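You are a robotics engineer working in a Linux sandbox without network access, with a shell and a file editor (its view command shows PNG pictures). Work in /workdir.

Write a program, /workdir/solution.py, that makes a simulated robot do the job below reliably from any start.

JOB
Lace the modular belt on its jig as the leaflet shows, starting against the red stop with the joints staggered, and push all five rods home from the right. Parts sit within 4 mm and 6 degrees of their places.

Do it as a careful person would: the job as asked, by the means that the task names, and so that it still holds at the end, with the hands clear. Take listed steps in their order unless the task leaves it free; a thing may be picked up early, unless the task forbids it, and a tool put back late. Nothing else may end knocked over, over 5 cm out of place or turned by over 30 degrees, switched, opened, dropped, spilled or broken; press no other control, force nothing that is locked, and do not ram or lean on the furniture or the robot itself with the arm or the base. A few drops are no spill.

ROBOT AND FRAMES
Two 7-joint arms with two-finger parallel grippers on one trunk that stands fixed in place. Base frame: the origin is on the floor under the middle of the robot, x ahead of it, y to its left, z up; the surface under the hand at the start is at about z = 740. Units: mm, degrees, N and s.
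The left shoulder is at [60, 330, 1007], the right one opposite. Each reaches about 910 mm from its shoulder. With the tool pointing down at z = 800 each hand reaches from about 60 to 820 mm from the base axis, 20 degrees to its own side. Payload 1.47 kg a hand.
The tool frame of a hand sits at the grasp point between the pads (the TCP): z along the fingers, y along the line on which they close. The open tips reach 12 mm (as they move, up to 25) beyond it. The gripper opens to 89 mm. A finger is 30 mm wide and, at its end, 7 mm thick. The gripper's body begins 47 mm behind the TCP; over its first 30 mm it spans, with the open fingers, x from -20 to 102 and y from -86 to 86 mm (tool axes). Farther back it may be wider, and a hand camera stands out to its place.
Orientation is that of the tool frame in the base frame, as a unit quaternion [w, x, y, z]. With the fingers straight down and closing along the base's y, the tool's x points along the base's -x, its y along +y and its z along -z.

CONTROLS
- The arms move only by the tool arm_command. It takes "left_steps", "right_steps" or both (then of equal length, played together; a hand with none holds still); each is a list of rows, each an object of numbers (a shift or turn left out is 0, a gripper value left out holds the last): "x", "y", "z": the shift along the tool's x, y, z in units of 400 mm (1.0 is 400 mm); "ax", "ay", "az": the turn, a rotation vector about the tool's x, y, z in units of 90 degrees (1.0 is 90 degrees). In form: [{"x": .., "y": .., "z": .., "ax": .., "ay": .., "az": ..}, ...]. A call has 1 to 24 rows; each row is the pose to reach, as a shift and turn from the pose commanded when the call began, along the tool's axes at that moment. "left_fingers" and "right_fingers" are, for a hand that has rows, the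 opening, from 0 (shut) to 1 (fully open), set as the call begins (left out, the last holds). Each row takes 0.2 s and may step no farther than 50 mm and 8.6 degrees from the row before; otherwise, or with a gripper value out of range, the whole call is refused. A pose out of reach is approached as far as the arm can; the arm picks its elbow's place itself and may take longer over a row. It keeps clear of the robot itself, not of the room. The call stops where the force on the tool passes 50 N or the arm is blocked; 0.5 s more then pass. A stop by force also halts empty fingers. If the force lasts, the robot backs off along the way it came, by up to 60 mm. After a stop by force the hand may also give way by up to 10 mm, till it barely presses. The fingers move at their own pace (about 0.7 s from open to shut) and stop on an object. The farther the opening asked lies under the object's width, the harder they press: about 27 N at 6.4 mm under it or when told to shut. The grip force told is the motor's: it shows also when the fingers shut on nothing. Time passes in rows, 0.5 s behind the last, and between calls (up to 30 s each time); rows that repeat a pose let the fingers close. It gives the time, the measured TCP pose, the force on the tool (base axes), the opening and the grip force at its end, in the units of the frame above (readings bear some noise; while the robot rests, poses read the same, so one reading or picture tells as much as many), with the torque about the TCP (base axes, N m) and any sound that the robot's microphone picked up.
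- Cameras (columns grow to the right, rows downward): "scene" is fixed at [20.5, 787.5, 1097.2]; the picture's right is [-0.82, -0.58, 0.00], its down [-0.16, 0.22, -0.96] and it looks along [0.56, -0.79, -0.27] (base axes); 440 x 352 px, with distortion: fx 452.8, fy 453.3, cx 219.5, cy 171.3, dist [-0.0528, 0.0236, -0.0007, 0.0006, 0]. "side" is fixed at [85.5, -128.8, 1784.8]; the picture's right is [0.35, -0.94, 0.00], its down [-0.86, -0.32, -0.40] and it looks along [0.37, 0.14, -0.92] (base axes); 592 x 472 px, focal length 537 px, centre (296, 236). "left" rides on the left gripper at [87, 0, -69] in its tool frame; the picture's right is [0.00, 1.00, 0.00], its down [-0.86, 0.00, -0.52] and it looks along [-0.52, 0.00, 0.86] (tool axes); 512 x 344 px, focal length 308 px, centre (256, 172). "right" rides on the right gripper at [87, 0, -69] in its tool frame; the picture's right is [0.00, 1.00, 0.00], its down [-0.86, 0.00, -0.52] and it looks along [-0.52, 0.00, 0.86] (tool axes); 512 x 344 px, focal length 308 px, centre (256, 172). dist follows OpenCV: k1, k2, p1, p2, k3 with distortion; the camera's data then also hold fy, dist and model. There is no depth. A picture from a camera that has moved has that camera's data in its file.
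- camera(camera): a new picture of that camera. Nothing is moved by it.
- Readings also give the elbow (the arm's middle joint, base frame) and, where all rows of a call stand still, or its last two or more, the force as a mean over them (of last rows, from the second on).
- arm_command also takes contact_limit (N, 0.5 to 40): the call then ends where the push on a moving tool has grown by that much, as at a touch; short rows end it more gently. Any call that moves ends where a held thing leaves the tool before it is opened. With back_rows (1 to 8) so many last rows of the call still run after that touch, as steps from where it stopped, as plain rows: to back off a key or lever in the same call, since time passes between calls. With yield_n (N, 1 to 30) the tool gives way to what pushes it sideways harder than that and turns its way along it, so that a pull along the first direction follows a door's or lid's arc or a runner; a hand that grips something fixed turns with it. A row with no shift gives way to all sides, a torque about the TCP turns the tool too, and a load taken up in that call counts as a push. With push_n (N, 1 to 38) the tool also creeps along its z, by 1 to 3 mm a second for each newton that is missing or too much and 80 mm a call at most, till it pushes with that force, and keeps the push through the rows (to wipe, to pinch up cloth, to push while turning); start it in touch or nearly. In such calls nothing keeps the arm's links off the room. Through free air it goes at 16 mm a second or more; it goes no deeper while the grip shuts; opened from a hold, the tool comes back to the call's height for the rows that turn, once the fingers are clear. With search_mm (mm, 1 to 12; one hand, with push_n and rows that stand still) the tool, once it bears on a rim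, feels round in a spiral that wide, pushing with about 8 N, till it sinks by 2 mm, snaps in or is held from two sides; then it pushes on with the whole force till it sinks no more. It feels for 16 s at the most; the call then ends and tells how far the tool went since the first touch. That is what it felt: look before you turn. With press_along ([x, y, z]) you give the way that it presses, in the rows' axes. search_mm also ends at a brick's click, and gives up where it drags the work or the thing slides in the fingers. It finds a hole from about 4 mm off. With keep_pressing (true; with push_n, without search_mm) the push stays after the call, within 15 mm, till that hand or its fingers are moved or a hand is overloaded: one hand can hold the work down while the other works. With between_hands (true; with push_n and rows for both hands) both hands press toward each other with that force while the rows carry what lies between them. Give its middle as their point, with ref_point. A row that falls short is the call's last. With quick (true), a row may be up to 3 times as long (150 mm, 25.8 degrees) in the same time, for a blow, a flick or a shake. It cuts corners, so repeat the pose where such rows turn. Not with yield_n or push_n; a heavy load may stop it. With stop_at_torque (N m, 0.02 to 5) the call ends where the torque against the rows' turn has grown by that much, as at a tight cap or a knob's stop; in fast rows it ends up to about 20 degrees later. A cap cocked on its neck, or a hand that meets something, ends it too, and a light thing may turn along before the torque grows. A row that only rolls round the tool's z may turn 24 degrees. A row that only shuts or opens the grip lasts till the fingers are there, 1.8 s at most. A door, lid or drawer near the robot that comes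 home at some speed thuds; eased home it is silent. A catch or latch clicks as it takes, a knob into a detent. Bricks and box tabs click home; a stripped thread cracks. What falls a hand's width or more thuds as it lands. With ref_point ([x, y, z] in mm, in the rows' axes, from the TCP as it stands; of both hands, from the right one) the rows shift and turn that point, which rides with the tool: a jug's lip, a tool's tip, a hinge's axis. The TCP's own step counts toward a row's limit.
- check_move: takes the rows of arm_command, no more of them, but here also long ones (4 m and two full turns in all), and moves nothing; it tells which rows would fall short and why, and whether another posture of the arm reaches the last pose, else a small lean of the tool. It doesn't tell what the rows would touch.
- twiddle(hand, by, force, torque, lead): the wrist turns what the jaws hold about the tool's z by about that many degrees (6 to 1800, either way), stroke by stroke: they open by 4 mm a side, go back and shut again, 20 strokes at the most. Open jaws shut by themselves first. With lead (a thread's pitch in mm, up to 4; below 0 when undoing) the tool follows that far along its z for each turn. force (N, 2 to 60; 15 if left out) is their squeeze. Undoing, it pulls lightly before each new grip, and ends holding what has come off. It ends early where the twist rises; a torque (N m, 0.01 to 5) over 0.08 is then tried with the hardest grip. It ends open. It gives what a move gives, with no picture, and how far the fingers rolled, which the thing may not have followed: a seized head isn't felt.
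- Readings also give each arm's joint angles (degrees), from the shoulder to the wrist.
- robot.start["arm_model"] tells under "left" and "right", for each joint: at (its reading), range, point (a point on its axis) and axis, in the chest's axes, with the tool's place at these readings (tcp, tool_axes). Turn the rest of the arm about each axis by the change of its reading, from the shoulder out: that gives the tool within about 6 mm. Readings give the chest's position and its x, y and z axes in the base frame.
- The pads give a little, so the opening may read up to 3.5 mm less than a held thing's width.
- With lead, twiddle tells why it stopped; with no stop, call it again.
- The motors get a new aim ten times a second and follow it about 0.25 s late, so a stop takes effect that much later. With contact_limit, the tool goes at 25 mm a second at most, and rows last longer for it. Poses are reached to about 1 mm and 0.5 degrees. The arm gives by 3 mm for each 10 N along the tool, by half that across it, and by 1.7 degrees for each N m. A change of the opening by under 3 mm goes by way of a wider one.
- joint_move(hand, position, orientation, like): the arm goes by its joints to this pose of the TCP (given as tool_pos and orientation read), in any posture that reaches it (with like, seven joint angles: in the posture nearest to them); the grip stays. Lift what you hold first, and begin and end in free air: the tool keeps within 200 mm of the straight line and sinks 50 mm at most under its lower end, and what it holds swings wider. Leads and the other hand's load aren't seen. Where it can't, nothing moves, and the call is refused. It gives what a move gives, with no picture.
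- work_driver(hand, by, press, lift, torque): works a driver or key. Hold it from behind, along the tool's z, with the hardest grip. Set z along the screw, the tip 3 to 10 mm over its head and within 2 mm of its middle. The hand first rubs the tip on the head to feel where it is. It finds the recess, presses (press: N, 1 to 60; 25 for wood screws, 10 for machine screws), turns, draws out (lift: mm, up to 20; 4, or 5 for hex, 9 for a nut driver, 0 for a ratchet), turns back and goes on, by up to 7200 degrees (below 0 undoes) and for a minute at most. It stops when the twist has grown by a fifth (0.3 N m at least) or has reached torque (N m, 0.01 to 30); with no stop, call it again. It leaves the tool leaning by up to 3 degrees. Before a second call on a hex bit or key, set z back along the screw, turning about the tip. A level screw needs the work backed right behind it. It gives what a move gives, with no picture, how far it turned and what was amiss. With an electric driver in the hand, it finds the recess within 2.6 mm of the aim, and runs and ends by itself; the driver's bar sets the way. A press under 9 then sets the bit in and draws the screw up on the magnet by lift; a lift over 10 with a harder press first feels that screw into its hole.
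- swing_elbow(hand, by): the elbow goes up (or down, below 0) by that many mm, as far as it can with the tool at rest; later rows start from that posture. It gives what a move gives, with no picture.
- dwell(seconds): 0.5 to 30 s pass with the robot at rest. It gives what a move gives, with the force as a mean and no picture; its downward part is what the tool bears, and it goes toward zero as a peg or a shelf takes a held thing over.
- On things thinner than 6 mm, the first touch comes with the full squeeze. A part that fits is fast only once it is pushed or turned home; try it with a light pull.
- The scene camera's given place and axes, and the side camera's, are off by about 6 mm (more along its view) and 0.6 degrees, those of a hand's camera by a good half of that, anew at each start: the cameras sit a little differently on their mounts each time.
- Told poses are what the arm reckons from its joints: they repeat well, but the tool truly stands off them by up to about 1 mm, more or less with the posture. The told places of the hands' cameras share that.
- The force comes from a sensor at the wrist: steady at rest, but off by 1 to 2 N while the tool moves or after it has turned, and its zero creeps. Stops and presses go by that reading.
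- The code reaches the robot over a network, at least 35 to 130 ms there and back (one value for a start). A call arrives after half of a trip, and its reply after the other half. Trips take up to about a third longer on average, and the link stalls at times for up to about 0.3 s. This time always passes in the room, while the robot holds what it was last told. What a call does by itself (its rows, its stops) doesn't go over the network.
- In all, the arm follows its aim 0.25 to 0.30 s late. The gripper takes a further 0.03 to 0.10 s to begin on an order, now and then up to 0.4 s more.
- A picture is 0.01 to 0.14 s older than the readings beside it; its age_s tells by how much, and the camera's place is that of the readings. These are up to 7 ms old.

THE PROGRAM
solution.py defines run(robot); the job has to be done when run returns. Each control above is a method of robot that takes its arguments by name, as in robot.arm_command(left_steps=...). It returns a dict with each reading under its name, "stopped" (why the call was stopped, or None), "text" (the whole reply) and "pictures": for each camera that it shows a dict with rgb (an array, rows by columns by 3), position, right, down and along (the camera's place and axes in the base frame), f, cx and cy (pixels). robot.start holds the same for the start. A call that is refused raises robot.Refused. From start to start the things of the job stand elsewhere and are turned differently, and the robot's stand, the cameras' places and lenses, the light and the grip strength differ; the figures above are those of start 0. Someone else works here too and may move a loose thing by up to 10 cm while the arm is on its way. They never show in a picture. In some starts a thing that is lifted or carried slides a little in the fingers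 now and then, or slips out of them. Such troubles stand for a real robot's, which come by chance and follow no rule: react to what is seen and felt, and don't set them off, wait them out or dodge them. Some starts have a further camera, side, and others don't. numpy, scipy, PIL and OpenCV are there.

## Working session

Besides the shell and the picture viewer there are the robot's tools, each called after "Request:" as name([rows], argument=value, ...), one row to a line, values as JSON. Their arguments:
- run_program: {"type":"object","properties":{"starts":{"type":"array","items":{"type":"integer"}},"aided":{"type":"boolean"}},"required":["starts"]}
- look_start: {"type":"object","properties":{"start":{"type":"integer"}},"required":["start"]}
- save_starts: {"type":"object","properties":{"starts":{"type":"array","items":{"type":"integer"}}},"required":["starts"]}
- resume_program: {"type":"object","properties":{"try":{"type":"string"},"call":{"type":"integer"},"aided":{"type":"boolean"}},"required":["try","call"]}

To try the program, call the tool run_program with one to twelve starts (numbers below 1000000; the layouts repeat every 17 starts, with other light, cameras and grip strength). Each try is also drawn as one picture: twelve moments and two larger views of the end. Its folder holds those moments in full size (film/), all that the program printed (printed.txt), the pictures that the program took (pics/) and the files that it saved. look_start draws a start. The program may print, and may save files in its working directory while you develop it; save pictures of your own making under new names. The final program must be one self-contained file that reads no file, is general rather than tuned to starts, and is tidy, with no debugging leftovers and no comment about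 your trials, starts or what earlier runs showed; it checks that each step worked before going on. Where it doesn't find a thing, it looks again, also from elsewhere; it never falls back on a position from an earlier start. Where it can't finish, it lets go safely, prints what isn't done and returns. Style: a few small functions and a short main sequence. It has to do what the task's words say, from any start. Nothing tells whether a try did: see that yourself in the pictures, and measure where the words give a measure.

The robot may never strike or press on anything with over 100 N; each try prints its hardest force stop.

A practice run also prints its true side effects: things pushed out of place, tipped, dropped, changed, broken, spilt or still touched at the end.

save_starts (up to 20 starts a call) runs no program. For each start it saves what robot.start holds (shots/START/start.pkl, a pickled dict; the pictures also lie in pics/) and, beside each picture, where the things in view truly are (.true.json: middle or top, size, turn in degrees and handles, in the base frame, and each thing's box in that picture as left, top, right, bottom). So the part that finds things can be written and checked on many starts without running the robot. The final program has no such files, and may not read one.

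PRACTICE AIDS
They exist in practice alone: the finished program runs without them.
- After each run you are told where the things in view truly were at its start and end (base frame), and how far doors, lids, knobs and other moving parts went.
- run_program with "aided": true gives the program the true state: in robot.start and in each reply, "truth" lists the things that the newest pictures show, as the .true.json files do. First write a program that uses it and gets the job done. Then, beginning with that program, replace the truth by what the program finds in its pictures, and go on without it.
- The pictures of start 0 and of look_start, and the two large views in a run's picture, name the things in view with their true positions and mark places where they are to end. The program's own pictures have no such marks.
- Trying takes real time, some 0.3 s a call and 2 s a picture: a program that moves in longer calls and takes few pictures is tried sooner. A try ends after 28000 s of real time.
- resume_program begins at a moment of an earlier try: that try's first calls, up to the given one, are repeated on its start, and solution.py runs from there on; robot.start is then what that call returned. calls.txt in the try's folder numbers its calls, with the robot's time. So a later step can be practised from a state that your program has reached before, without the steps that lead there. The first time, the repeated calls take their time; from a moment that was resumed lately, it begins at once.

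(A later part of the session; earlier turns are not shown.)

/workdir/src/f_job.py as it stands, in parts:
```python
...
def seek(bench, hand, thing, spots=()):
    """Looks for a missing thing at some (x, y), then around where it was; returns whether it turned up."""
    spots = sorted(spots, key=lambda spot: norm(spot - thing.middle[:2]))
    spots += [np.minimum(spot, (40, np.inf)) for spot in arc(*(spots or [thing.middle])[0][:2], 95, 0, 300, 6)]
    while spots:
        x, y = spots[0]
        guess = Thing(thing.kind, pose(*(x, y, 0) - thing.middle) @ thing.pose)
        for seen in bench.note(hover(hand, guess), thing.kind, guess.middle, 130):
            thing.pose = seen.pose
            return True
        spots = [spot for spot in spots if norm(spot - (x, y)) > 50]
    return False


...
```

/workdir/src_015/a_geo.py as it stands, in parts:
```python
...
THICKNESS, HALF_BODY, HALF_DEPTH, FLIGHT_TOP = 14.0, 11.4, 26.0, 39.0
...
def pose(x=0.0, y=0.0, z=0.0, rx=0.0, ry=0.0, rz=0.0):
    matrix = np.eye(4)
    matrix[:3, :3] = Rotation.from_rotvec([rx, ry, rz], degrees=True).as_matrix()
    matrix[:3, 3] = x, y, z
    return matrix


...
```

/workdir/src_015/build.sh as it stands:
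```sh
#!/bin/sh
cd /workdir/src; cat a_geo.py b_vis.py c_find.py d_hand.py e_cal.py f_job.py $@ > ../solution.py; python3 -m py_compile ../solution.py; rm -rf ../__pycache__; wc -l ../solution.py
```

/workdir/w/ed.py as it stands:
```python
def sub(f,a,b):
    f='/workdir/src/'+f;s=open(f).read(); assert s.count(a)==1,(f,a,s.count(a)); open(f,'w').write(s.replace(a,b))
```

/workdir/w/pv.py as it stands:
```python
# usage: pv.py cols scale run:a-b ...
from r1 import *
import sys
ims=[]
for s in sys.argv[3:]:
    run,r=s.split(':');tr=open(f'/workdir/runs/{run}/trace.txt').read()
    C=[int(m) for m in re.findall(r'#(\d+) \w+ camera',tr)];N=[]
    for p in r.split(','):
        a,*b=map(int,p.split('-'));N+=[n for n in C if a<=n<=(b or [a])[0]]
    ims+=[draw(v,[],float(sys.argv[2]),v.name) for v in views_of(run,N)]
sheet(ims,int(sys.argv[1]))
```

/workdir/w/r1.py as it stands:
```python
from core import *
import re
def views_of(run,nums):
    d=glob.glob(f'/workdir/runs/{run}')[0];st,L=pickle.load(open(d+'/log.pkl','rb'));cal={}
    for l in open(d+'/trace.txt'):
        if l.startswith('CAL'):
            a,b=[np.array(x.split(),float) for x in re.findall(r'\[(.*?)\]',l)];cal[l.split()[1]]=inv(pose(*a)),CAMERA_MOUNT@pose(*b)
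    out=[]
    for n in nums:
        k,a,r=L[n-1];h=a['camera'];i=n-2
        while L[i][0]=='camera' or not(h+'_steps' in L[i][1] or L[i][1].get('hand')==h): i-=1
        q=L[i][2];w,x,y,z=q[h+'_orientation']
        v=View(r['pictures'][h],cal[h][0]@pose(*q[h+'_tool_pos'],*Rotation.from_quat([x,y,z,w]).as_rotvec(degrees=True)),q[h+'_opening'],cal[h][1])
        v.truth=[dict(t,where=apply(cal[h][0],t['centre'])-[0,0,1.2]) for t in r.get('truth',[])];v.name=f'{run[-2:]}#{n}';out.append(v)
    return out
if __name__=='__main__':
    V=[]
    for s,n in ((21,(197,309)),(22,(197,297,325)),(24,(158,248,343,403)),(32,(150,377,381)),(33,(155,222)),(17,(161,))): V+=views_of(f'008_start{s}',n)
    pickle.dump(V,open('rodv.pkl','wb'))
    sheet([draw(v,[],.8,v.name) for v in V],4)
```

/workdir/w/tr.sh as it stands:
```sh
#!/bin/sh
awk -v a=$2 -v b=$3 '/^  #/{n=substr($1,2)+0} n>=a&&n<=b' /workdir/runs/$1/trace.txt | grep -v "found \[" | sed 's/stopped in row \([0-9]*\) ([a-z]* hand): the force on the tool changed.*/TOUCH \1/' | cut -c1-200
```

Request:
run_program(starts=[60,61,62,63,64,65,66,67], aided=true)

```text
start 60: the program ran to its end; ended at 1281 s after 737 calls; force stops 0; side effects: none; picture: runs/017_start60/film.png
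truly, at the start (base frame, mm): long belt module middle [661.0, 296.0, 747.0], turned -64.0 degrees; short belt module middle [355.0, -387.0, 747.0], turned -85.0 degrees; short flight module middle [381.0, 325.0, 760.0], turned -85.0 degrees; long flight module middle [638.0, 135.0, 760.0], turned -90.0 degrees; long belt module middle [547.0, 139.0, 747.0], turned -74.0 degrees; short belt module middle [495.0, -157.0, 747.0], turned -113.0 degrees; short belt module middle [386.0, -234.0, 747.0], turned -77.0 degrees; long belt module middle [452.0, 279.0, 747.0], turned -91.0 degrees; long flight module middle [547.0, 310.0, 760.0], turned -103.0 degrees; short flight module middle [351.0, 244.0, 760.0], turned -87.0 degrees; short belt module middle [382.0, 138.0, 747.0], turned -88.0 degrees; long belt module middle [460.0, 156.0, 747.0], turned -83.0 degrees; hinge rod middle [466.0, -321.0, 757.0], turned 180.0 degrees; hinge rod middle [506.0, -321.0, 757.0], turned 180.0 degrees; hinge rod middle [546.0, -321.0, 757.0], turned 180.0 degrees; hinge rod middle [586.0, -321.0, 757.0], turned 180.0 degrees
truly, at the end (base frame, mm): long belt module middle [421.0, -43.0, 777.0], turned -90.0 degrees; short belt module middle [422.0, 29.0, 777.0], turned -90.0 degrees; short flight module middle [460.0, -67.0, 790.0], turned -90.0 degrees; long flight module middle [573.0, -43.0, 790.0], turned -90.0 degrees; long belt module middle [610.0, 5.0, 777.0], turned -90.0 degrees; short belt module middle [535.0, -67.0, 777.0], turned 90.0 degrees; short belt module middle [498.0, 29.0, 777.0], turned -90.0 degrees; long belt module middle [498.0, -43.0, 777.0], turned -90.0 degrees; long flight module middle [460.0, 5.0, 790.0], turned -90.0 degrees; short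 flight module middle [573.0, 29.0, 790.0], turned -90.0 degrees; short belt module middle [610.0, -67.0, 777.0], turned -90.0 degrees; long belt module middle [535.0, 5.0, 777.0], turned -90.0 degrees; hinge rod middle [479.0, -23.0, 777.0], turned 0.0 degrees; hinge rod middle [517.0, -23.0, 777.0], turned 180.0 degrees; hinge rod middle [554.0, -23.0, 777.0], turned 180.0 degrees; hinge rod middle [592.0, -23.0, 777.0], turned 0.0 degrees

start 61: the program ran to its end; ended at 933 s after 537 calls; force stops 0; side effects: none; picture: runs/017_start61/film.png
truly, at the start (base frame, mm): long belt module middle [659.0, 280.0, 747.0], turned -83.0 degrees; short belt module middle [382.0, -379.0, 747.0], turned -97.0 degrees; short flight module middle [377.0, 333.0, 760.0], turned -73.0 degrees; long flight module middle [634.0, 151.0, 760.0], turned -96.0 degrees; long belt module middle [544.0, 145.0, 747.0], turned -83.0 degrees; short belt module middle [478.0, -180.0, 747.0], turned -78.0 degrees; short belt module middle [393.0, -218.0, 747.0], turned -91.0 degrees; long belt module middle [461.0, 330.0, 747.0], turned -98.0 degrees; long flight module middle [547.0, 290.0, 760.0], turned -88.0 degrees; short flight module middle [356.0, 248.0, 760.0], turned -63.0 degrees; short belt module middle [361.0, 152.0, 747.0], turned -91.0 degrees; long belt module middle [457.0, 138.0, 747.0], turned -91.0 degrees; hinge rod middle [466.0, -321.0, 757.0], turned 180.0 degrees; hinge rod middle [506.0, -321.0, 757.0], turned 180.0 degrees; hinge rod middle [546.0, -321.0, 757.0], turned 180.0 degrees; hinge rod middle [586.0, -321.0, 757.0], turned 180.0 degrees
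truly, at the end (base frame, mm): long belt module middle [421.0, -43.0, 777.0], turned -90.0 degrees; short belt module middle [421.0, 29.0, 777.0], turned -90.0 degrees; short flight module middle [459.0, -67.0, 790.0], turned -90.0 degrees; long flight module middle [573.0, -43.0, 790.0], turned -90.0 degrees; long belt module middle [610.0, 5.0, 777.0], turned -90.0 degrees; short belt module middle [535.0, -67.0, 777.0], turned -90.0 degrees; short belt module middle [497.0, 29.0, 777.0], turned -90.0 degrees; long belt module middle [498.0, -43.0, 777.0], turned -90.0 degrees; long flight module middle [459.0, 5.0, 790.0], turned -90.0 degrees; short flight module middle [573.0, 29.0, 790.0], turned -90.0 degrees; short belt module middle [610.0, -67.0, 777.0], turned -90.0 degrees; long belt module middle [535.0, 5.0, 777.0], turned -90.0 degrees; hinge rod middle [478.0, -23.0, 777.0], turned 180.0 degrees; hinge rod middle [516.0, -23.0, 777.0], turned 0.0 degrees; hinge rod middle [554.0, -23.0, 777.0], turned -180.0 degrees; hinge rod middle [592.0, -23.0, 777.0], turned -180.0 degrees

start 62: the program ran to its end; ended at 1091 s after 625 calls; force stops 0; side effects: none; picture: runs/017_start62/film.png
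truly, at the start (base frame, mm): long belt module middle [664.0, 313.0, 747.0], turned -105.0 degrees; short belt module middle [385.0, -406.0, 747.0], turned -104.0 degrees; short flight module middle [359.0, 294.0, 760.0], turned -53.0 degrees; long flight module middle [642.0, 157.0, 760.0], turned -91.0 degrees; long belt module middle [562.0, 166.0, 747.0], turned -98.0 degrees; short belt module middle [359.0, -305.0, 747.0], turned -109.0 degrees; short belt module middle [366.0, -188.0, 747.0], turned -76.0 degrees; long belt module middle [464.0, 310.0, 747.0], turned -94.0 degrees; long flight module middle [546.0, 335.0, 760.0], turned -93.0 degrees; short flight module middle [367.0, 214.0, 760.0], turned -96.0 degrees; short belt module middle [359.0, 125.0, 747.0], turned -65.0 degrees; long belt module middle [455.0, 127.0, 747.0], turned -97.0 degrees; hinge rod middle [466.0, -321.0, 757.0], turned 180.0 degrees; hinge rod middle [506.0, -321.0, 757.0], turned 180.0 degrees; hinge rod middle [546.0, -321.0, 757.0], turned 180.0 degrees; hinge rod middle [586.0, -321.0, 757.0], turned 180.0 degrees
truly, at the end (base frame, mm): long belt module middle [421.0, -43.0, 777.0], turned -90.0 degrees; short belt module middle [421.0, 29.0, 777.0], turned -90.0 degrees; short flight module middle [459.0, -67.0, 789.0], turned -90.0 degrees; long flight module middle [573.0, -43.0, 790.0], turned -90.0 degrees; long belt module middle [535.0, 5.0, 777.0], turned -90.0 degrees; short belt module middle [497.0, 29.0, 777.0], turned -90.0 degrees; short belt module middle [535.0, -67.0, 777.0], turned -90.0 degrees; long belt module middle [498.0, -43.0, 777.0], turned -90.0 degrees; long flight module middle [459.0, 5.0, 790.0], turned -90.0 degrees; short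 flight module middle [573.0, 29.0, 790.0], turned -90.0 degrees; short belt module middle [610.0, -67.0, 777.0], turned -90.0 degrees; long belt module middle [610.0, 5.0, 777.0], turned -90.0 degrees; hinge rod middle [478.0, -23.0, 777.0], turned 180.0 degrees; hinge rod middle [516.0, -23.0, 777.0], turned -180.0 degrees; hinge rod middle [554.0, -23.0, 777.0], turned -180.0 degrees; hinge rod middle [591.0, -23.0, 777.0], turned 180.0 degrees

start 63: the program ran to its end; ended at 968 s after 572 calls; force stops 0; side effects: none; picture: runs/017_start63/film.png
truly, at the start (base frame, mm): long belt module middle [712.0, 300.0, 747.0], turned -90.0 degrees; short belt module middle [390.0, -358.0, 747.0], turned -69.0 degrees; short flight module middle [373.0, 328.0, 760.0], turned -89.0 degrees; long flight module middle [636.0, 160.0, 760.0], turned -90.0 degrees; long belt module middle [553.0, 139.0, 747.0], turned -94.0 degrees; short belt module middle [378.0, -274.0, 747.0], turned -68.0 degrees; short belt module middle [439.0, -191.0, 747.0], turned -117.0 degrees; long belt module middle [449.0, 298.0, 747.0], turned -90.0 degrees; long flight module middle [550.0, 313.0, 760.0], turned -66.0 degrees; short flight module middle [355.0, 230.0, 760.0], turned -81.0 degrees; short belt module middle [390.0, 145.0, 747.0], turned -129.0 degrees; long belt module middle [476.0, 175.0, 747.0], turned -82.0 degrees; hinge rod middle [466.0, -321.0, 757.0], turned 180.0 degrees; hinge rod middle [506.0, -321.0, 757.0], turned 180.0 degrees; hinge rod middle [546.0, -321.0, 757.0], turned 180.0 degrees; hinge rod middle [586.0, -321.0, 757.0], turned 180.0 degrees
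truly, at the end (base frame, mm): long belt module middle [422.0, -43.0, 777.0], turned -90.0 degrees; short belt module middle [422.0, 29.0, 777.0], turned -90.0 degrees; short flight module middle [460.0, -67.0, 790.0], turned -90.0 degrees; long flight module middle [573.0, -43.0, 790.0], turned -90.0 degrees; long belt module middle [610.0, 5.0, 777.0], turned -90.0 degrees; short belt module middle [497.0, 29.0, 777.0], turned -90.0 degrees; short belt module middle [535.0, -67.0, 777.0], turned -90.0 degrees; long belt module middle [498.0, -43.0, 777.0], turned -90.0 degrees; long flight module middle [460.0, 5.0, 790.0], turned -90.0 degrees; short flight module middle [573.0, 29.0, 790.0], turned -90.0 degrees; short belt module middle [610.0, -67.0, 777.0], turned -90.0 degrees; long belt module middle [535.0, 5.0, 777.0], turned -90.0 degrees; hinge rod middle [479.0, -23.0, 777.0], turned -180.0 degrees; hinge rod middle [516.0, -23.0, 777.0], turned -180.0 degrees; hinge rod middle [554.0, -23.0, 777.0], turned 180.0 degrees; hinge rod middle [591.0, -23.0, 777.0], turned -180.0 degrees

start 64: the program ran to its end; ended at 767 s after 297 calls; force stops 0; side effects: none; picture: runs/017_start64/film.png
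truly, at the start (base frame, mm): long belt module middle [641.0, 267.0, 747.0], turned -70.0 degrees; short belt module middle [402.0, -360.0, 747.0], turned -89.0 degrees; short flight module middle [364.0, 346.0, 760.0], turned -107.0 degrees; long flight module middle [643.0, 143.0, 760.0], turned -61.0 degrees; long belt module middle [556.0, 117.0, 747.0], turned -89.0 degrees; short belt module middle [472.0, -193.0, 747.0], turned -106.0 degrees; short belt module middle [345.0, -185.0, 747.0], turned -89.0 degrees; long belt module middle [457.0, 278.0, 747.0], turned -98.0 degrees; long flight module middle [552.0, 338.0, 760.0], turned -97.0 degrees; short flight module middle [359.0, 253.0, 760.0], turned -82.0 degrees; short belt module middle [377.0, 106.0, 747.0], turned -83.0 degrees; long belt module middle [463.0, 112.0, 747.0], turned -81.0 degrees; hinge rod middle [466.0, -321.0, 757.0], turned 180.0 degrees; hinge rod middle [506.0, -321.0, 757.0], turned 180.0 degrees; hinge rod middle [546.0, -321.0, 757.0], turned 180.0 degrees; hinge rod middle [586.0, -321.0, 757.0], turned 180.0 degrees
truly, at the end (base frame, mm): long belt module middle [641.0, 267.0, 747.0], turned -70.0 degrees; short belt module middle [402.0, -360.0, 747.0], turned -89.0 degrees; short flight module middle [364.0, 346.0, 760.0], turned -107.0 degrees; long flight module middle [456.0, -62.0, 790.0], turned -25.0 degrees; long belt module middle [610.0, 5.0, 777.0], turned -90.0 degrees; short belt module middle [472.0, -193.0, 747.0], turned -106.0 degrees; short belt module middle [345.0, -185.0, 747.0], turned -89.0 degrees; long belt module middle [457.0, 278.0, 747.0], turned -98.0 degrees; long flight module middle [468.0, -20.0, 796.0], turned 155.0 degrees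; short flight module middle [573.0, 29.0, 790.0], turned -90.0 degrees; short belt module middle [610.0, -67.0, 777.0], turned -90.0 degrees; long belt module middle [463.0, 112.0, 747.0], turned -81.0 degrees; hinge rod middle [466.0, -321.0, 757.0], turned 180.0 degrees; hinge rod middle [506.0, -321.0, 757.0], turned 180.0 degrees; hinge rod middle [546.0, -321.0, 757.0], turned 180.0 degrees; hinge rod middle [586.0, -321.0, 757.0], turned 180.0 degrees
Not done: the long flight could not be brought to its place; 3 of 12 modules are laid, 0 of 5 rods are home.

start 65: the program ran to its end; ended at 620 s after 192 calls; force stops 0; side effects: none; picture: runs/017_start65/film.png
truly, at the start (base frame, mm): long belt module middle [645.0, 248.0, 747.0], turned -103.0 degrees; short belt module middle [401.0, -387.0, 747.0], turned -76.0 degrees; short flight module middle [354.0, 294.0, 760.0], turned -82.0 degrees; long flight module middle [673.0, 93.0, 760.0], turned -72.0 degrees; long belt module middle [566.0, 97.0, 747.0], turned -84.0 degrees; short belt module middle [361.0, -303.0, 747.0], turned -77.0 degrees; short belt module middle [497.0, -182.0, 747.0], turned -57.0 degrees; long belt module middle [458.0, 316.0, 747.0], turned -101.0 degrees; long flight module middle [553.0, 325.0, 760.0], turned -82.0 degrees; short flight module middle [344.0, 200.0, 760.0], turned -88.0 degrees; short belt module middle [362.0, 129.0, 747.0], turned -87.0 degrees; long belt module middle [465.0, 162.0, 747.0], turned -69.0 degrees; hinge rod middle [466.0, -321.0, 757.0], turned 180.0 degrees; hinge rod middle [506.0, -321.0, 757.0], turned 180.0 degrees; hinge rod middle [546.0, -321.0, 757.0], turned 180.0 degrees; hinge rod middle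 [586.0, -321.0, 757.0], turned 180.0 degrees
truly, at the end (base frame, mm): long belt module middle [645.0, 248.0, 747.0], turned -103.0 degrees; short belt module middle [401.0, -387.0, 747.0], turned -76.0 degrees; short flight module middle [354.0, 294.0, 760.0], turned -82.0 degrees; long flight module middle [673.0, 93.0, 760.0], turned -72.0 degrees; long belt module middle [610.0, 5.0, 777.0], turned -90.0 degrees; short belt module middle [361.0, -303.0, 747.0], turned -77.0 degrees; short belt module middle [497.0, -182.0, 747.0], turned -57.0 degrees; long belt module middle [458.0, 316.0, 747.0], turned -101.0 degrees; long flight module middle [553.0, 325.0, 760.0], turned -82.0 degrees; short flight module middle [344.0, 200.0, 760.0], turned -88.0 degrees; short belt module middle [433.0, 94.0, 765.0], turned 42.0 degrees; long belt module middle [461.0, 159.0, 747.0], turned -72.0 degrees; hinge rod middle [466.0, -321.0, 757.0], turned 180.0 degrees; hinge rod middle [506.0, -321.0, 757.0], turned 180.0 degrees; hinge rod middle [546.0, -321.0, 757.0], turned 180.0 degrees; hinge rod middle [586.0, -321.0, 757.0], turned 180.0 degrees
Not done: the short belt could not be brought to its place; 1 of 12 modules are laid, 0 of 5 rods are home.

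start 66: the program ran to its end; ended at 1055 s after 591 calls; force stops 0; side effects: none; picture: runs/017_start66/film.png
truly, at the start (base frame, mm): long belt module middle [706.0, 288.0, 747.0], turned -58.0 degrees; short belt module middle [397.0, -366.0, 747.0], turned -59.0 degrees; short flight module middle [389.0, 310.0, 760.0], turned -72.0 degrees; long flight module middle [631.0, 168.0, 760.0], turned -91.0 degrees; long belt module middle [548.0, 116.0, 747.0], turned -101.0 degrees; short belt module middle [387.0, -268.0, 747.0], turned -100.0 degrees; short belt module middle [428.0, -173.0, 747.0], turned -70.0 degrees; long belt module middle [470.0, 304.0, 747.0], turned -86.0 degrees; long flight module middle [555.0, 300.0, 760.0], turned -92.0 degrees; short flight module middle [354.0, 234.0, 760.0], turned -72.0 degrees; short belt module middle [454.0, 211.0, 747.0], turned -86.0 degrees; long belt module middle [465.0, 119.0, 747.0], turned -92.0 degrees; hinge rod middle [466.0, -321.0, 757.0], turned 180.0 degrees; hinge rod middle [506.0, -321.0, 757.0], turned 180.0 degrees; hinge rod middle [546.0, -321.0, 757.0], turned 180.0 degrees; hinge rod middle [586.0, -321.0, 757.0], turned 180.0 degrees
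truly, at the end (base frame, mm): long belt module middle [421.0, -43.0, 777.0], turned -90.0 degrees; short belt module middle [422.0, 29.0, 777.0], turned -90.0 degrees; short flight module middle [459.0, -67.0, 790.0], turned -90.0 degrees; long flight module middle [573.0, -43.0, 790.0], turned -90.0 degrees; long belt module middle [610.0, 5.0, 777.0], turned -90.0 degrees; short belt module middle [497.0, 29.0, 777.0], turned -90.0 degrees; short belt module middle [535.0, -67.0, 777.0], turned -90.0 degrees; long belt module middle [497.0, -43.0, 777.0], turned -90.0 degrees; long flight module middle [459.0, 5.0, 790.0], turned -91.0 degrees; short flight module middle [573.0, 29.0, 790.0], turned 90.0 degrees; short belt module middle [610.0, -67.0, 777.0], turned -90.0 degrees; long belt module middle [535.0, 5.0, 777.0], turned -90.0 degrees; hinge rod middle [478.0, -23.0, 777.0], turned 179.0 degrees; hinge rod middle [516.0, -23.0, 777.0], turned 180.0 degrees; hinge rod middle [592.0, -23.0, 777.0], turned 180.0 degrees; hinge rod middle [440.0, -23.0, 777.0], turned 0.0 degrees

start 67: the program ran to its end; ended at 1082 s after 657 calls; force stops 0; side effects: none; picture: runs/017_start67/film.png
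truly, at the start (base frame, mm): long belt module middle [645.0, 312.0, 747.0], turned -100.0 degrees; short belt module middle [396.0, -347.0, 747.0], turned -81.0 degrees; short flight module middle [386.0, 332.0, 760.0], turned -116.0 degrees; long flight module middle [639.0, 162.0, 760.0], turned -120.0 degrees; long belt module middle [538.0, 143.0, 747.0], turned -85.0 degrees; short belt module middle [490.0, -160.0, 747.0], turned -94.0 degrees; short belt module middle [405.0, -154.0, 747.0], turned -55.0 degrees; long belt module middle [466.0, 283.0, 747.0], turned -92.0 degrees; long flight module middle [556.0, 305.0, 760.0], turned -76.0 degrees; short flight module middle [382.0, 247.0, 760.0], turned -100.0 degrees; short belt module middle [377.0, 118.0, 747.0], turned -81.0 degrees; long belt module middle [450.0, 122.0, 747.0], turned -93.0 degrees; hinge rod middle [466.0, -321.0, 757.0], turned 180.0 degrees; hinge rod middle [506.0, -321.0, 757.0], turned 180.0 degrees; hinge rod middle [546.0, -321.0, 757.0], turned 180.0 degrees; hinge rod middle [586.0, -321.0, 757.0], turned 180.0 degrees
truly, at the end (base frame, mm): long belt module middle [422.0, -43.0, 777.0], turned -90.0 degrees; short belt module middle [422.0, 29.0, 777.0], turned -90.0 degrees; short flight module middle [460.0, -67.0, 789.0], turned -90.0 degrees; long flight module middle [573.0, -43.0, 790.0], turned -90.0 degrees; long belt module middle [610.0, 5.0, 777.0], turned -90.0 degrees; short belt module middle [535.0, -67.0, 777.0], turned -90.0 degrees; short belt module middle [497.0, 29.0, 777.0], turned -90.0 degrees; long belt module middle [498.0, -43.0, 777.0], turned -90.0 degrees; long flight module middle [460.0, 5.0, 790.0], turned -90.0 degrees; short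 flight module middle [573.0, 29.0, 790.0], turned -90.0 degrees; short belt module middle [610.0, -67.0, 777.0], turned -90.0 degrees; long belt module middle [535.0, 5.0, 777.0], turned -90.0 degrees; hinge rod middle [479.0, -23.0, 777.0], turned 0.0 degrees; hinge rod middle [517.0, -23.0, 777.0], turned -180.0 degrees; hinge rod middle [554.0, -23.0, 777.0], turned 180.0 degrees; hinge rod middle [591.0, -23.0, 777.0], turned 0.0 degrees
```

```bash
cd /workdir/w; python3 seq.py 017 | cut -c1-330
```

```text
== 017_start60 
  lb: A2#16 L[-83,79,20]t0 nocarry A1#31 ok
  sb: A1#55 L[-238,139,-22]t0 nocarry A1#70 ok
  lb: A1#172 L[-165,67,18]t12 nocarry A1#187t12 ok
  sb: A1#213 L[-186,-150,-23]t180 nocarry A1#228t180 TIP A1#244t179 TIP A1#260 ok
  lb: A1#331 L[-189,268,-22]t0 nocarry A1#346 ok
  r: A1#372 L[-155,-239,-14]t80 nocarry nothrea A1#387 nopick A1#396 nopick A1#405 nopick A1#412 nopick A1#421 nopick A1#428 nopick A1#437 nopick A1#444 nopick A1#451 nopick A1#460 nopick A1#467 nopick A1#476 ok
  lf: A1#495 L[-93,328,-9]t0 nocarry A1#509 ok
  sf: A1#533 L[-251,235,-9]t0 nocarry A1#548 ok
  r: A1#579 L[-260,-236,-25]t89 nocarry nothrea A1#594 ok
  sb: A1#612 L[-278,-196,-22]t0 nocarry A1#627 ok
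  lb: A1#653 L[27,318,-22]t0 nocarry A1#668 ok
  r: A1#700 nocarry nothrea A1#719 ok
== 017_start61 
  sb: A1#42 L[-188,67,17]t23 nocarry A1#57t23 ok
  r: A2#135 L[-52,-301,-12]t90 nocarry nothrea A1#149 ok
  sb: A1#194 L[-157,-161,-22]t0 nocarry A1#208 ok
  r: A1#232 nocarry nothrea A1#246 ok
  r: A1#317 L[-156,-262,-12]t96 nocarry nothrea A1#332 LAY A2#346 ok
  r: A1#417 L[-159,-169,-25]t89 nocarry nothrea A1#432 ok
  sb: A1#450 L[-257,-75,8]t0 nocarry A1#465 ok
== 017_start62 
  lb: A2#15 L[-166,137,-22]t0 nocarry A1#30 ok
  sb: A1#55 nopick A2#62 L[-192,139,-22]t0 nocarry A1#77 ok
  sf: A1#101 !slip L[-219,179,-9]t0 nocarry A1#114 ok
  lf: A1#144 L[-121,126,12]t30 nocarry A1#159t30 ok
  r: A2#206 L[-92,-301,-12]t90 L[-45,-272,-13]t95 nocarry nothrea A1#221 nopick A1#228 nopick A1#235 ok
  sb: A1#323 L[-226,-68,11]t9 nocarry A1#339t9 ok
  lb: A1#363 L[-173,330,-22]t0 nocarry A1#377 ok
  r: A1#405 L[-127,-236,-13]t79 nocarry nothrea A1#420 ok
  r: A1#492 L[-166,-242,-12]t78 nocarry nothrea A1#507 ok
  sb: A1#525 L[-255,46,7]t0 nocarry A1#542 ok
  lb: A1#566 L[24,325,-22]t0 nocarry A1#581 ok
== 017_start63 
  sb: A1#42 L[-226,143,-23]t0 nocarry A1#57 ok
  lf: A1#105 L[-83,160,-10]t0 nocarry A1#120 ok
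  r: A2#148 L[-57,-301,-10]t88 nocarry nothrea A1#162 ok
  sb: A1#251 L[-201,-7,8]t0 nocarry A1#267 ok
  lb: A1#291 L[-190,299,-23]t0 nocarry A1#306 ok
  r: A1#332 L[-126,-224,-14]t80 nocarry nothrea A1#347 ok
  lf: A1#366 L[-85,335,-9]t0 nocarry A1#380 ok
  sf: A1#404 L[-246,338,-9]t0 nocarry A1#419 ok
  r: A1#447 nocarry nothrea A1#461 ok
  r: A1#540 nocarry nothrea A1#555 ok
== 017_start64 Not done: the long flight could not be brought to its place; 3 of 12 modules are laid, 0 of 5 rods are home.
  lb: A2#16 L[-80,123,0]t28 nocarry A1#32t28 ok
  sb: A1#56 !slip L[-127,4,7]t0 nocarry A1#69 ok
  lf: A1#119 L[-125,47,27]t9 nocarry A1#154 notake_ A1#170 notake_ A1#186 notake_ A1#202 TIP A2#226t23 TIP A1#234t23 TIP A1#242t23 TIP A1#250t23 TIP A1#258t23 TIP A1#266t23 TIP A1#274t23 TIP A1#282t23 TIP A1#290t22 TIP
== 017_start65 Not done: the short belt could not be brought to its place; 1 of 12 modules are laid, 0 of 5 rods are home.
  sb: A1#43 L[-192,120,-4]t90 nocarry A1#64t89 TIP A1#68t90 TIP A1#72t90 TIP A2#86t90 TIP A2#103t90 TIP A2#119t90 TIP A1#131t90 TIP A1#143t90 TIP A1#155t90 TIP A1#169t90 TIP A1#181t91 TIP A1#185t90 TIP A1#189t90 TIP
== 017_start66 
  lb: A2#18 L[-88,130,-1]t26 nocarry A1#34t26 ok
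  sf: A2#84 L[-218,142,-8]t0 nocarry A1#99 nopick A1#106 nopick A1#113 !slip L[-190,-12,22]t0 nocarry TIP A1#128 ok
  lb: A1#205 L[-159,57,16]t10 nocarry A1#220t10 ok
  sb: A1#247 L[-212,-130,-22]t0 nocarry A1#262 ok
  r: A1#286 L[-76,-292,-12]t90 nocarry nothrea A1#301 ok
  lb: A1#346 L[-182,287,-22]t0 nocarry A1#361 ok
  r: A1#387 L[-117,-192,-18]t83 nocarry nothrea A1#402 ok
  sb: A1#491 L[-271,-149,-22]t0 nocarry A1#506 ok
  lb: A1#531 L[-68,229,-21]t0 nocarry A1#546 ok
== 017_start67 
  sb: A1#44 L[-80,-35,8]t0 nocarry A1#59 ok
  r: A2#137 L[-51,-249,-12]t90 nocarry nothrea A1#152 nopick A1#159 nopick A1#166 nopick A1#173 LAY A2#187 ok
  sb: A1#275 L[-198,16,8]t0 nocarry A1#291 ok
  r: A1#341 L[-172,-302,-12]t90 L[-220,-310,-15]t81 nocarry nothrea A1#356 nopick A1#365 nopick A1#372 nopick A1#379 nopick A1#388 nopick A1#395 nopick A1#404 nopick A1#413 nopick A1#420 nopick A1#429 nopick A1#436 ok
  lf: A1#456 L[-127,219,-9]t0 nocarry A1#471 ok
  sf: A1#495 L[-230,-41,21]t0 nocarry A1#512 ok
  r: A1#539 L[-166,-239,-12]t78 nocarry nothrea A1#554 ok
  sb: A1#572 L[-253,-258,-22]t0 nocarry A1#587 ok
```

```bash
cd /workdir/w; ./tr.sh 017_start64 128 156 | cut -c1-190; python3 pv.py 3 1 017_start64:134-152
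```

```text
  #128 carry 249.4 l [521.2, -41.2, 815.0] F [-0.2, 0.1, 0.1] o 66.0
  #129 carry 251.0 l [521.0, -41.2, 815.0] F [-0.1, 0.2, 0.0] o 0.0
DROPPED at [-116.29   55.87   44.95] fraction 0.75
  #130 carry 251.9 l [521.1, -41.2, 815.0] F [-0.3, 0.0, 0.1] o 0.0
  #131 seek 253.9 l [521.0, -160.0, 877.7] F [0.2, -0.1, -0.1] o 88.9
  #132 seek camera left
    tumbled []
  #133 seek 270.6 l [521.5, 120.3, 877.4] F [-0.2, 0.1, -0.1] o 88.9
  #134 seek camera left
    tumbled []
  #135 seek 284.5 l [521.5, 120.1, 877.4] F [-0.2, 0.3, 0.0] o 88.9
  #136 seek camera left
    tumbled []
  #137 seek 297.1 l [544.1, 118.4, 877.7] F [0.0, 0.3, -0.3] o 88.9
  #138 seek camera left
    tumbled []
  #139 seek 310.1 l [599.3, 132.6, 878.0] F [-0.2, 0.3, -0.2] o 88.9
  #140 seek camera left
    tumbled []
  #141 seek 323.8 l [612.5, -122.2, 876.6] F [-0.1, -0.2, -0.5] o 88.9
  #142 seek camera left
    tumbled []
  #143 seek 337.8 l [569.4, 120.0, 878.0] F [0.1, -0.1, -0.6] o 88.9
  #144 seek camera left
    tumbled []
  #145 seek 350.6 l [474.1, 120.4, 877.3] F [0.2, 0.1, -0.3] o 88.9
  #146 seek camera left
    tumbled []
  #147 seek 364.6 l [426.5, -159.9, 878.6] F [0.1, 0.0, -0.4] o 88.9
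  #148 seek camera left
    tumbled []
  #149 seek 377.3 l [473.9, -160.8, 878.4] F [0.2, 0.0, -0.2] o 88.9
  #150 seek camera left
    tumbled []
  #151 seek 389.9 l [569.2, -160.6, 878.5] F [0.4, 0.1, -0.5] o 88.9
  #152 seek camera left
    tumbled []
SEEK False long flight [-116.65  -21.46   19.63    0.     -0.32    0.08] m0.90
LANDED long flight module [-125.   47.   27.] yaw -72.0 tilt 9
CARRY False long flight [-116.65  -21.46   19.63    0.     -0.32    0.08] m0.90
SET_DOWN False long flight [-116.65  -21.46   19.63    0.     -0.32    0.08] m0.90
  #153 approach 403.1 l [551.9, 339.2, 877.0] F [0.4, 0.0, -0.9] o 88.9
  #154 approach camera left
APPROACH left long flight [-85.25 358.35 -29.98   0.     0.    -6.65] m0.91
  #155 pick 405.8 l [552.3, 338.2, 876.0] F [0.3, -0.2, -0.6] o 62.0
  #156 pick 409.8 l [552.5, 338.2, 796.5] F [-0.1, 0.0, 0.1] o 62.0
```

View /workdir/w/m.png

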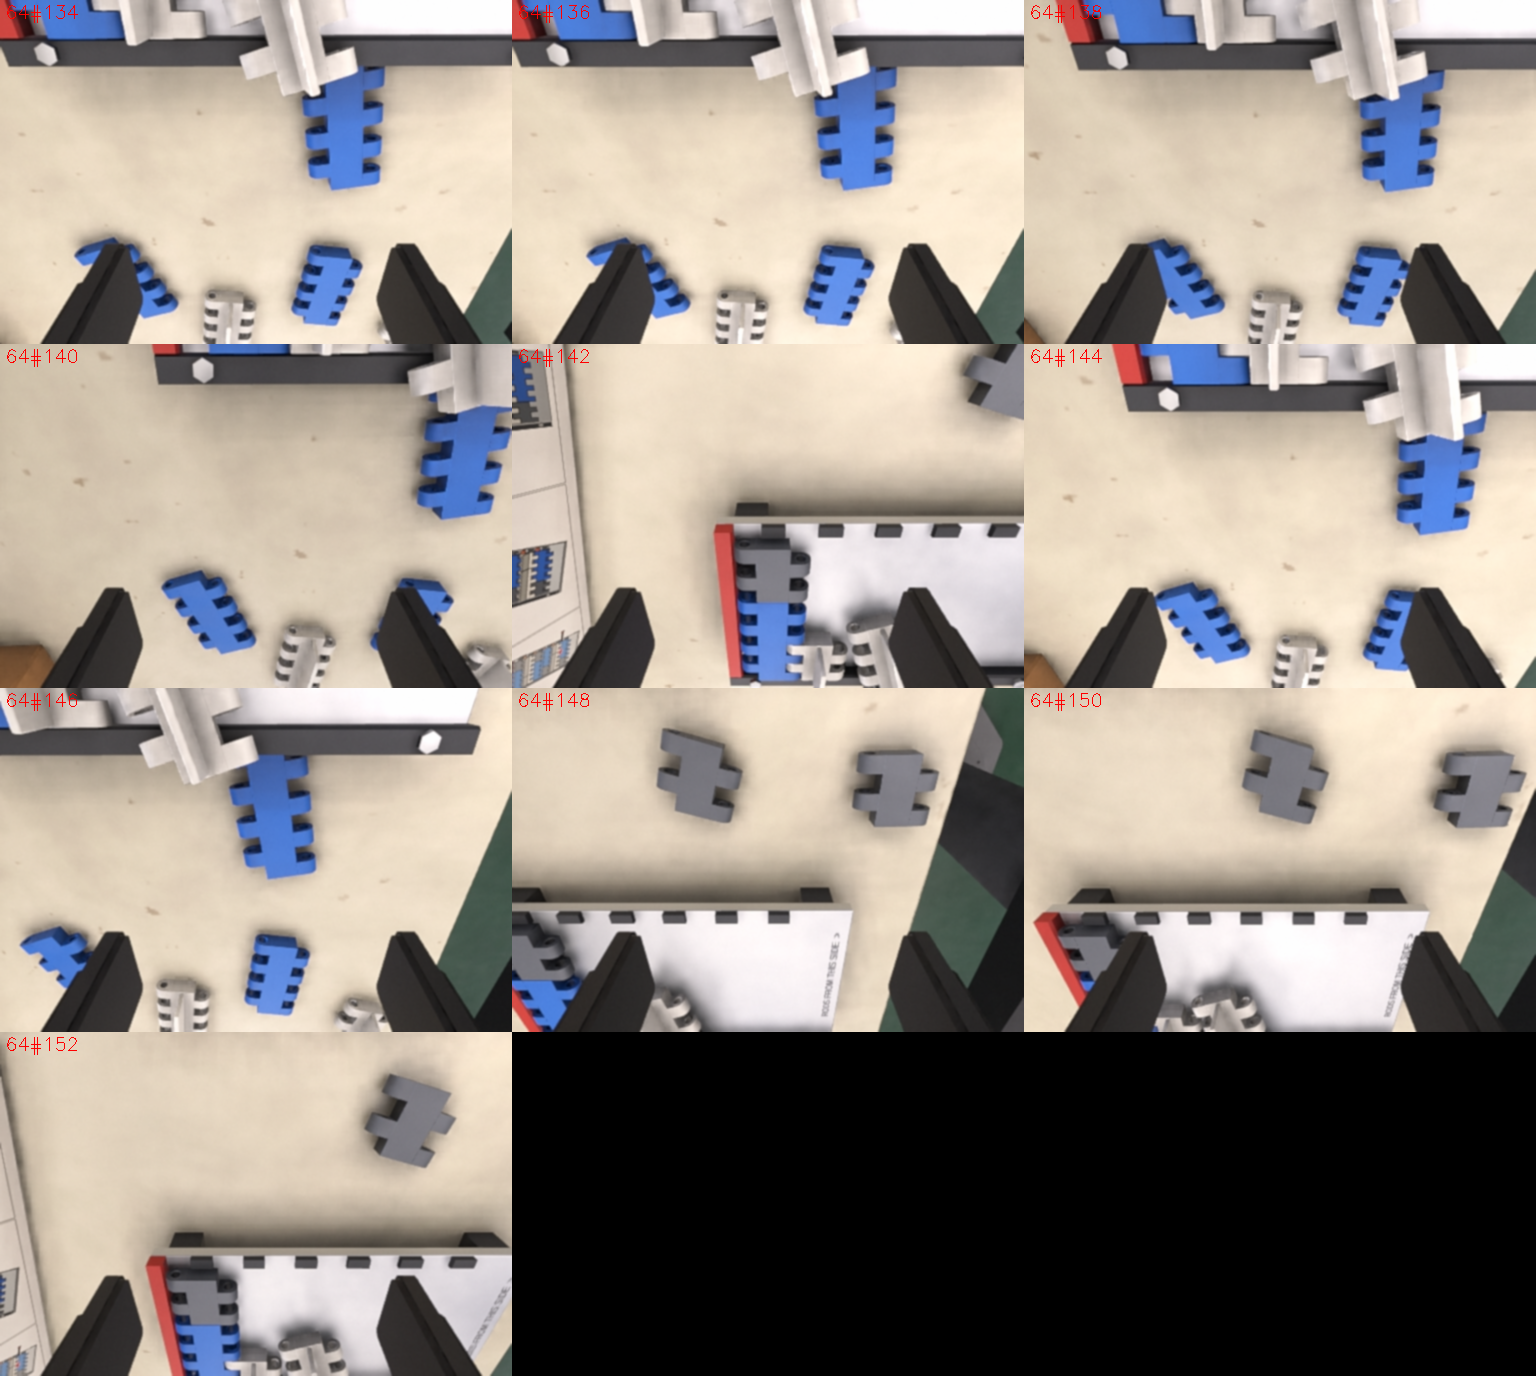

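```bash
cd /workdir/w; python3 - <<'EOF'
from ed import sub
sub('f_job.py', "pose(*(x, y, 0) - thing.middle)", "pose(*(x, y, THICKNESS / 2) - thing.middle)")
EOF
./tr.sh 017_start65 54 135 | cut -c1-170; python3 pv.py 3 1 017_start65:64-66,017_start65:86-88,017_start65:131-133
```

```text
  #54 carry 99.7 l [460.6, 31.5, 814.4] F [0.1, 0.1, 0.1] o 0.0
  #55 seek 101.2 l [469.6, 23.5, 877.0] F [0.0, 0.1, -0.1] o 88.4
  #56 seek camera left
    tumbled []
  #57 seek 116.4 l [434.0, 58.4, 877.1] F [0.0, 0.2, 0.1] o 88.4
  #58 seek camera left
    tumbled []
  #59 seek 131.9 l [505.6, -11.9, 877.5] F [0.2, 0.2, 0.0] o 88.4
  #60 seek camera left
    tumbled []
  #61 seek 145.2 l [398.0, 94.1, 877.1] F [0.1, 0.2, 0.1] o 88.4
  #62 seek camera left
    tumbled ['short belt [-185.84  117.62   -5.54  -98.29  -23.72   81.22] m0.83']
SEEK True short belt [-185.84  117.62   -5.54  -98.29  -23.72   81.22] m0.99
LANDED short belt module [-192.  120.   -4.] yaw 66.0 tilt 90
CARRY False short belt [-185.84  117.62   -5.54  -98.29  -23.72   81.22] m0.99
SET_DOWN False short belt [-185.84  117.62   -5.54  -98.29  -23.72   81.22] m0.99
  #63 approach 162.1 l [445.6, 100.4, 876.8] F [-0.1, 0.1, -0.1] o 88.4
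  #64 approach camera left
    tumbled ['short belt [-184.24  121.78   -4.1  -105.2    -6.78   95.78] m0.79']
APPROACH left short belt [-184.24  121.78   -4.1  -105.2    -6.78   95.78] m0.79
  #65 tip_onto_plate 174.5 l [395.6, 111.4, 877.0] F [0.1, 0.2, 0.2] o 88.4
  #66 tip_onto_plate camera left
    fit_module False short belt [-184.17  121.97   -4.09 -104.36   -7.36   95.02] m0.50
TIP_ONTO_PLATE None short belt [-184.17  121.97   -4.09 -104.36   -7.36   95.02] m0.50
  #67 approach 176.1 l [447.0, 105.2, 876.8] F [0.1, -0.1, 0.2] o 88.4
  #68 approach camera left
    tumbled []
    track short belt [-183.84  121.13   -2.98 -105.84   -6.27   95.09] m0.79 True
APPROACH left short belt [-183.84  121.13   -2.98 -105.84   -6.27   95.09] m0.79
  #69 tip_onto_plate 190.0 l [397.6, 116.6, 877.4] F [-0.2, 0.2, 0.3] o 88.4
  #70 tip_onto_plate camera left
    fit_module False short belt [-183.64  122.07   -3.77 -104.69   -7.91   94.49] m0.53
TIP_ONTO_PLATE None short belt [-183.64  122.07   -3.77 -104.69   -7.91   94.49] m0.53
  #71 approach 191.6 l [447.4, 105.2, 877.1] F [0.2, 0.5, 0.0] o 88.4
  #72 approach camera left
    tumbled []
    track short belt [-183.8   121.61   -3.41 -105.29   -7.71   94.14] m0.76 True
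APPROACH left short belt [-183.8   121.61   -3.41 -105.29   -7.71   94.14] m0.76
  #73 tip_onto_plate 203.3 l [397.9, 116.5, 877.4] F [-0.1, 0.3, 0.0] o 88.4
  #74 tip_onto_plate camera left
    fit_module False short belt [-183.84  121.95   -3.33 -104.24   -8.38   94.  ] m0.54
TIP_ONTO_PLATE None short belt [-183.84  121.95   -3.33 -104.24   -8.38   94.  ] m0.54
  #75 approach 204.9 l [447.6, 105.4, 877.0] F [-0.2, 0.1, -0.1] o 88.4
  #76 approach camera left
    tumbled []
    track short belt [-183.84  121.95   -3.33 -104.24   -8.38   94.  ] m0.66 False
  #77 seek 220.1 l [542.5, 104.8, 877.1] F [0.0, 0.5, -0.3] o 88.4
  #78 seek camera left
    tumbled []
  #79 seek 234.1 l [494.9, 187.1, 876.9] F [0.3, 0.4, -0.4] o 88.4
  #80 seek camera left
    tumbled []
  #81 seek 246.9 l [400.0, 187.6, 876.9] F [0.0, 0.2, -0.1] o 88.4
  #82 seek camera left
    tumbled []
  #83 seek 259.3 l [352.2, 105.4, 876.7] F [-0.1, 0.5, -0.2] o 88.4
  #84 seek camera left
    tumbled ['short belt [-185.89  117.12   -4.64  -98.62  -22.97   81.02] m0.84']
SEEK True short belt [-185.89  117.12   -4.64  -98.62  -22.97   81.02] m0.66
  #85 approach 272.1 l [445.4, 100.7, 877.1] F [0.1, 0.2, -0.1] o 88.4
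  #86 approach camera left
    tumbled []
    track short belt [-185.69  117.6    -5.    -98.23  -23.56   81.06] m0.85 True
APPROACH left short belt [-185.69  117.6    -5.    -98.23  -23.56   81.06] m0.85
  #87 tip_onto_plate 284.1 l [395.7, 111.7, 877.3] F [0.0, 0.5, -0.1] o 88.4
  #88 tip_onto_plate camera left
    fit_module True short belt [-185.84  116.9    -3.85  -98.75  -23.43   81.06] m0.79
  #89 tip_onto_plate 290.0 l [460.0, 133.6, 877.6] F [-0.3, 0.5, 0.2] o 57.6
  #90 tip_onto_plate 293.6 l [459.9, 133.6, 809.6] F [0.0, -0.1, 0.0] o 57.6
  #91 take 295.7 l [454.0, 118.8, 792.0] F [0.7, 0.8, 2.4] o 57.6
  #92 take 297.1 l [453.4, 119.0, 790.7] F [-0.1, 0.0, 0.7] o 38.8
  #93 take 298.3 l [453.8, 119.2, 791.3] F [0.2, 0.5, 2.3] o 57.2
  #94 take 299.5 l [459.3, 133.8, 809.0] F [0.3, -0.1, 0.3] o 57.2
TIP_ONTO_PLATE None short belt [-185.84  116.9    -3.85   22.02  -92.8   -57.06] m0.79
  #95 park 303.9 l [398.6, 380.7, 931.4] F [0.4, -0.2, -0.2] o 57.2
  #96 park 305.4 l [398.6, 380.2, 931.7] F [0.4, -0.5, 0.0] o 57.2
  #97 park 306.5 l [398.6, 380.8, 931.7] F [0.6, 0.0, -0.5] o 57.2
  #98 approach 309.1 l [445.1, 99.5, 876.5] F [0.0, -0.1, 0.1] o 88.8
  #99 approach camera left
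    tumbled []
    track short belt [-185.84  116.9    -3.85   22.02  -92.8   -57.06] m0.46 False
  #100 seek 320.2 l [540.5, 100.2, 876.6] F [0.2, -0.2, -0.1] o 88.8
  #101 seek camera left
    tumbled ['short belt [-190.74  113.65   -4.69   15.32  -95.02  -63.46] m0.95']
SEEK True short belt [-190.74  113.65   -4.69   15.32  -95.02  -63.46] m0.46
  #102 approach 331.4 l [441.1, 97.3, 877.1] F [0.3, -0.2, 0.0] o 88.8
  #103 approach camera left
    tumbled ['short belt [-190.6   113.21   -5.46  -98.86  -13.98   76.8 ] m0.82']
APPROACH left short belt [-190.6   113.21   -5.46  -98.86  -13.98   76.8 ] m0.82
  #104 tip_onto_plate 342.3 l [393.7, 115.3, 876.3] F [0.4, -0.2, 0.1] o 88.8
  #105 tip_onto_plate camera left
    fit_module True short belt [-190.39  113.47   -4.4   -98.24  -15.95   75.06] m0.77
  #106 tip_onto_plate 348.0 l [441.7, 124.6, 876.4] F [0.3, -0.3, -0.2] o 58.0
  #107 tip_onto_plate 351.0 l [460.5, 128.8, 876.4] F [0.4, -0.2, -0.1] o 58.0
  #108 tip_onto_plate 354.5 l [460.8, 128.6, 809.1] F [0.2, 0.0, 0.1] o 58.0
  #109 take 356.7 l [452.6, 115.0, 791.1] F [0.5, 0.5, 2.5] o 58.0
  #110 take 358.1 l [451.9, 115.0, 790.3] F [-0.4, -0.4, 0.6] o 38.8
  #111 take 359.5 l [452.5, 115.3, 790.9] F [0.8, -0.2, 2.1] o 57.6
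  #112 take 360.7 l [460.7, 129.4, 808.6] F [-0.4, -0.2, 0.0] o 57.6
TIP_ONTO_PLATE None short belt [-190.39  113.47   -4.4    15.48  -95.33  -63.43] m0.77
  #113 approach 366.1 l [447.8, 107.9, 866.2] F [0.2, 0.0, -0.3] o 88.4
  #114 approach 369.3 l [440.8, 97.0, 876.5] F [0.1, 0.0, -0.3] o 88.4
  #115 approach camera left
    tumbled []
    track short belt [-190.39  113.47   -4.4    15.48  -95.33  -63.43] m0.54 False
  #116 seek 381.6 l [536.2, 97.0, 877.0] F [0.0, 0.0, -0.4] o 88.4
  #117 seek camera left
    tumbled ['short belt [-194.5   112.91   -4.85    9.3   -97.2   -69.13] m0.91']
SEEK True short belt [-194.5   112.91   -4.85    9.3   -97.2   -69.13] m0.54
  #118 approach 393.8 l [437.5, 97.9, 877.1] F [0.1, -0.2, -0.2] o 88.4
  #119 approach camera left
    tumbled []
    track short belt [-194.17  113.23   -4.74    9.64  -97.21  -69.08] m0.85 True
APPROACH left short belt [-194.17  113.23   -4.74    9.64  -97.21  -69.08] m0.85
  #120 tip_onto_plate 405.8 l [392.8, 122.2, 876.6] F [0.1, -0.4, 0.1] o 88.4
  #121 tip_onto_plate camera left
    fit_module True short belt [-194.34  112.83   -4.17    9.33  -97.51  -68.8 ] m0.78
  #122 tip_onto_plate 411.4 l [446.2, 120.3, 876.6] F [0.2, -0.4, -0.2] o 57.6
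  #123 tip_onto_plate 414.4 l [468.6, 119.6, 876.4] F [0.1, 0.0, -0.3] o 57.6
  #124 tip_onto_plate 418.0 l [469.1, 119.6, 809.6] F [-0.2, 0.1, 0.2] o 57.6
  #125 take 420.4 l [459.2, 107.6, 791.3] F [0.9, 0.3, 2.4] o 57.6
  #126 take 421.8 l [458.7, 107.5, 790.0] F [0.1, 2.4, 0.0] o 38.4
  #127 take 423.0 l [458.9, 107.2, 791.0] F [0.6, -0.5, 1.8] o 58.0
  #128 take 424.2 l [468.5, 119.6, 809.6] F [0.3, 0.0, 0.0] o 58.0
TIP_ONTO_PLATE None short belt [-194.34  112.83   -4.17    9.33  -97.51  -68.8 ] m0.78
  #129 approach 429.6 l [448.4, 104.4, 866.0] F [0.4, -0.2, -0.4] o 88.8
  #130 approach 432.8 l [437.9, 97.4, 876.5] F [0.1, -0.1, -0.3] o 88.8
  #131 approach camera left
    tumbled []
    track short belt [-195.45  111.89   -4.92    8.39  -97.68  -69.82] m0.82 True
APPROACH left short belt [-195.45  111.89   -4.92    8.39  -97.68  -69.82] m0.82
  #132 tip_onto_plate 441.8 l [393.0, 121.1, 876.7] F [0.3, 0.0, 0.2] o 88.8
  #133 tip_onto_plate camera left
    fit_module True short belt [-195.67  111.47   -4.05    8.3   -97.81  -69.69] m0.79
  #134 tip_onto_plate 447.4 l [440.5, 123.8, 876.1] F [0.2, 0.1, -0.4] o 58.0
  #135 tip_onto_plate 450.4 l [460.3, 124.4, 876.7] F [0.3, 0.0, -0.1] o 58.0Traceback (most recent call last):
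  File "/workdir/w/pv.py", line 6, in <module>
    run,r=s.split(':');tr=open(f'/workdir/runs/{run}/trace.txt').read()
    ^^^^^
ValueError: too many values to unpack (expected 2)
```

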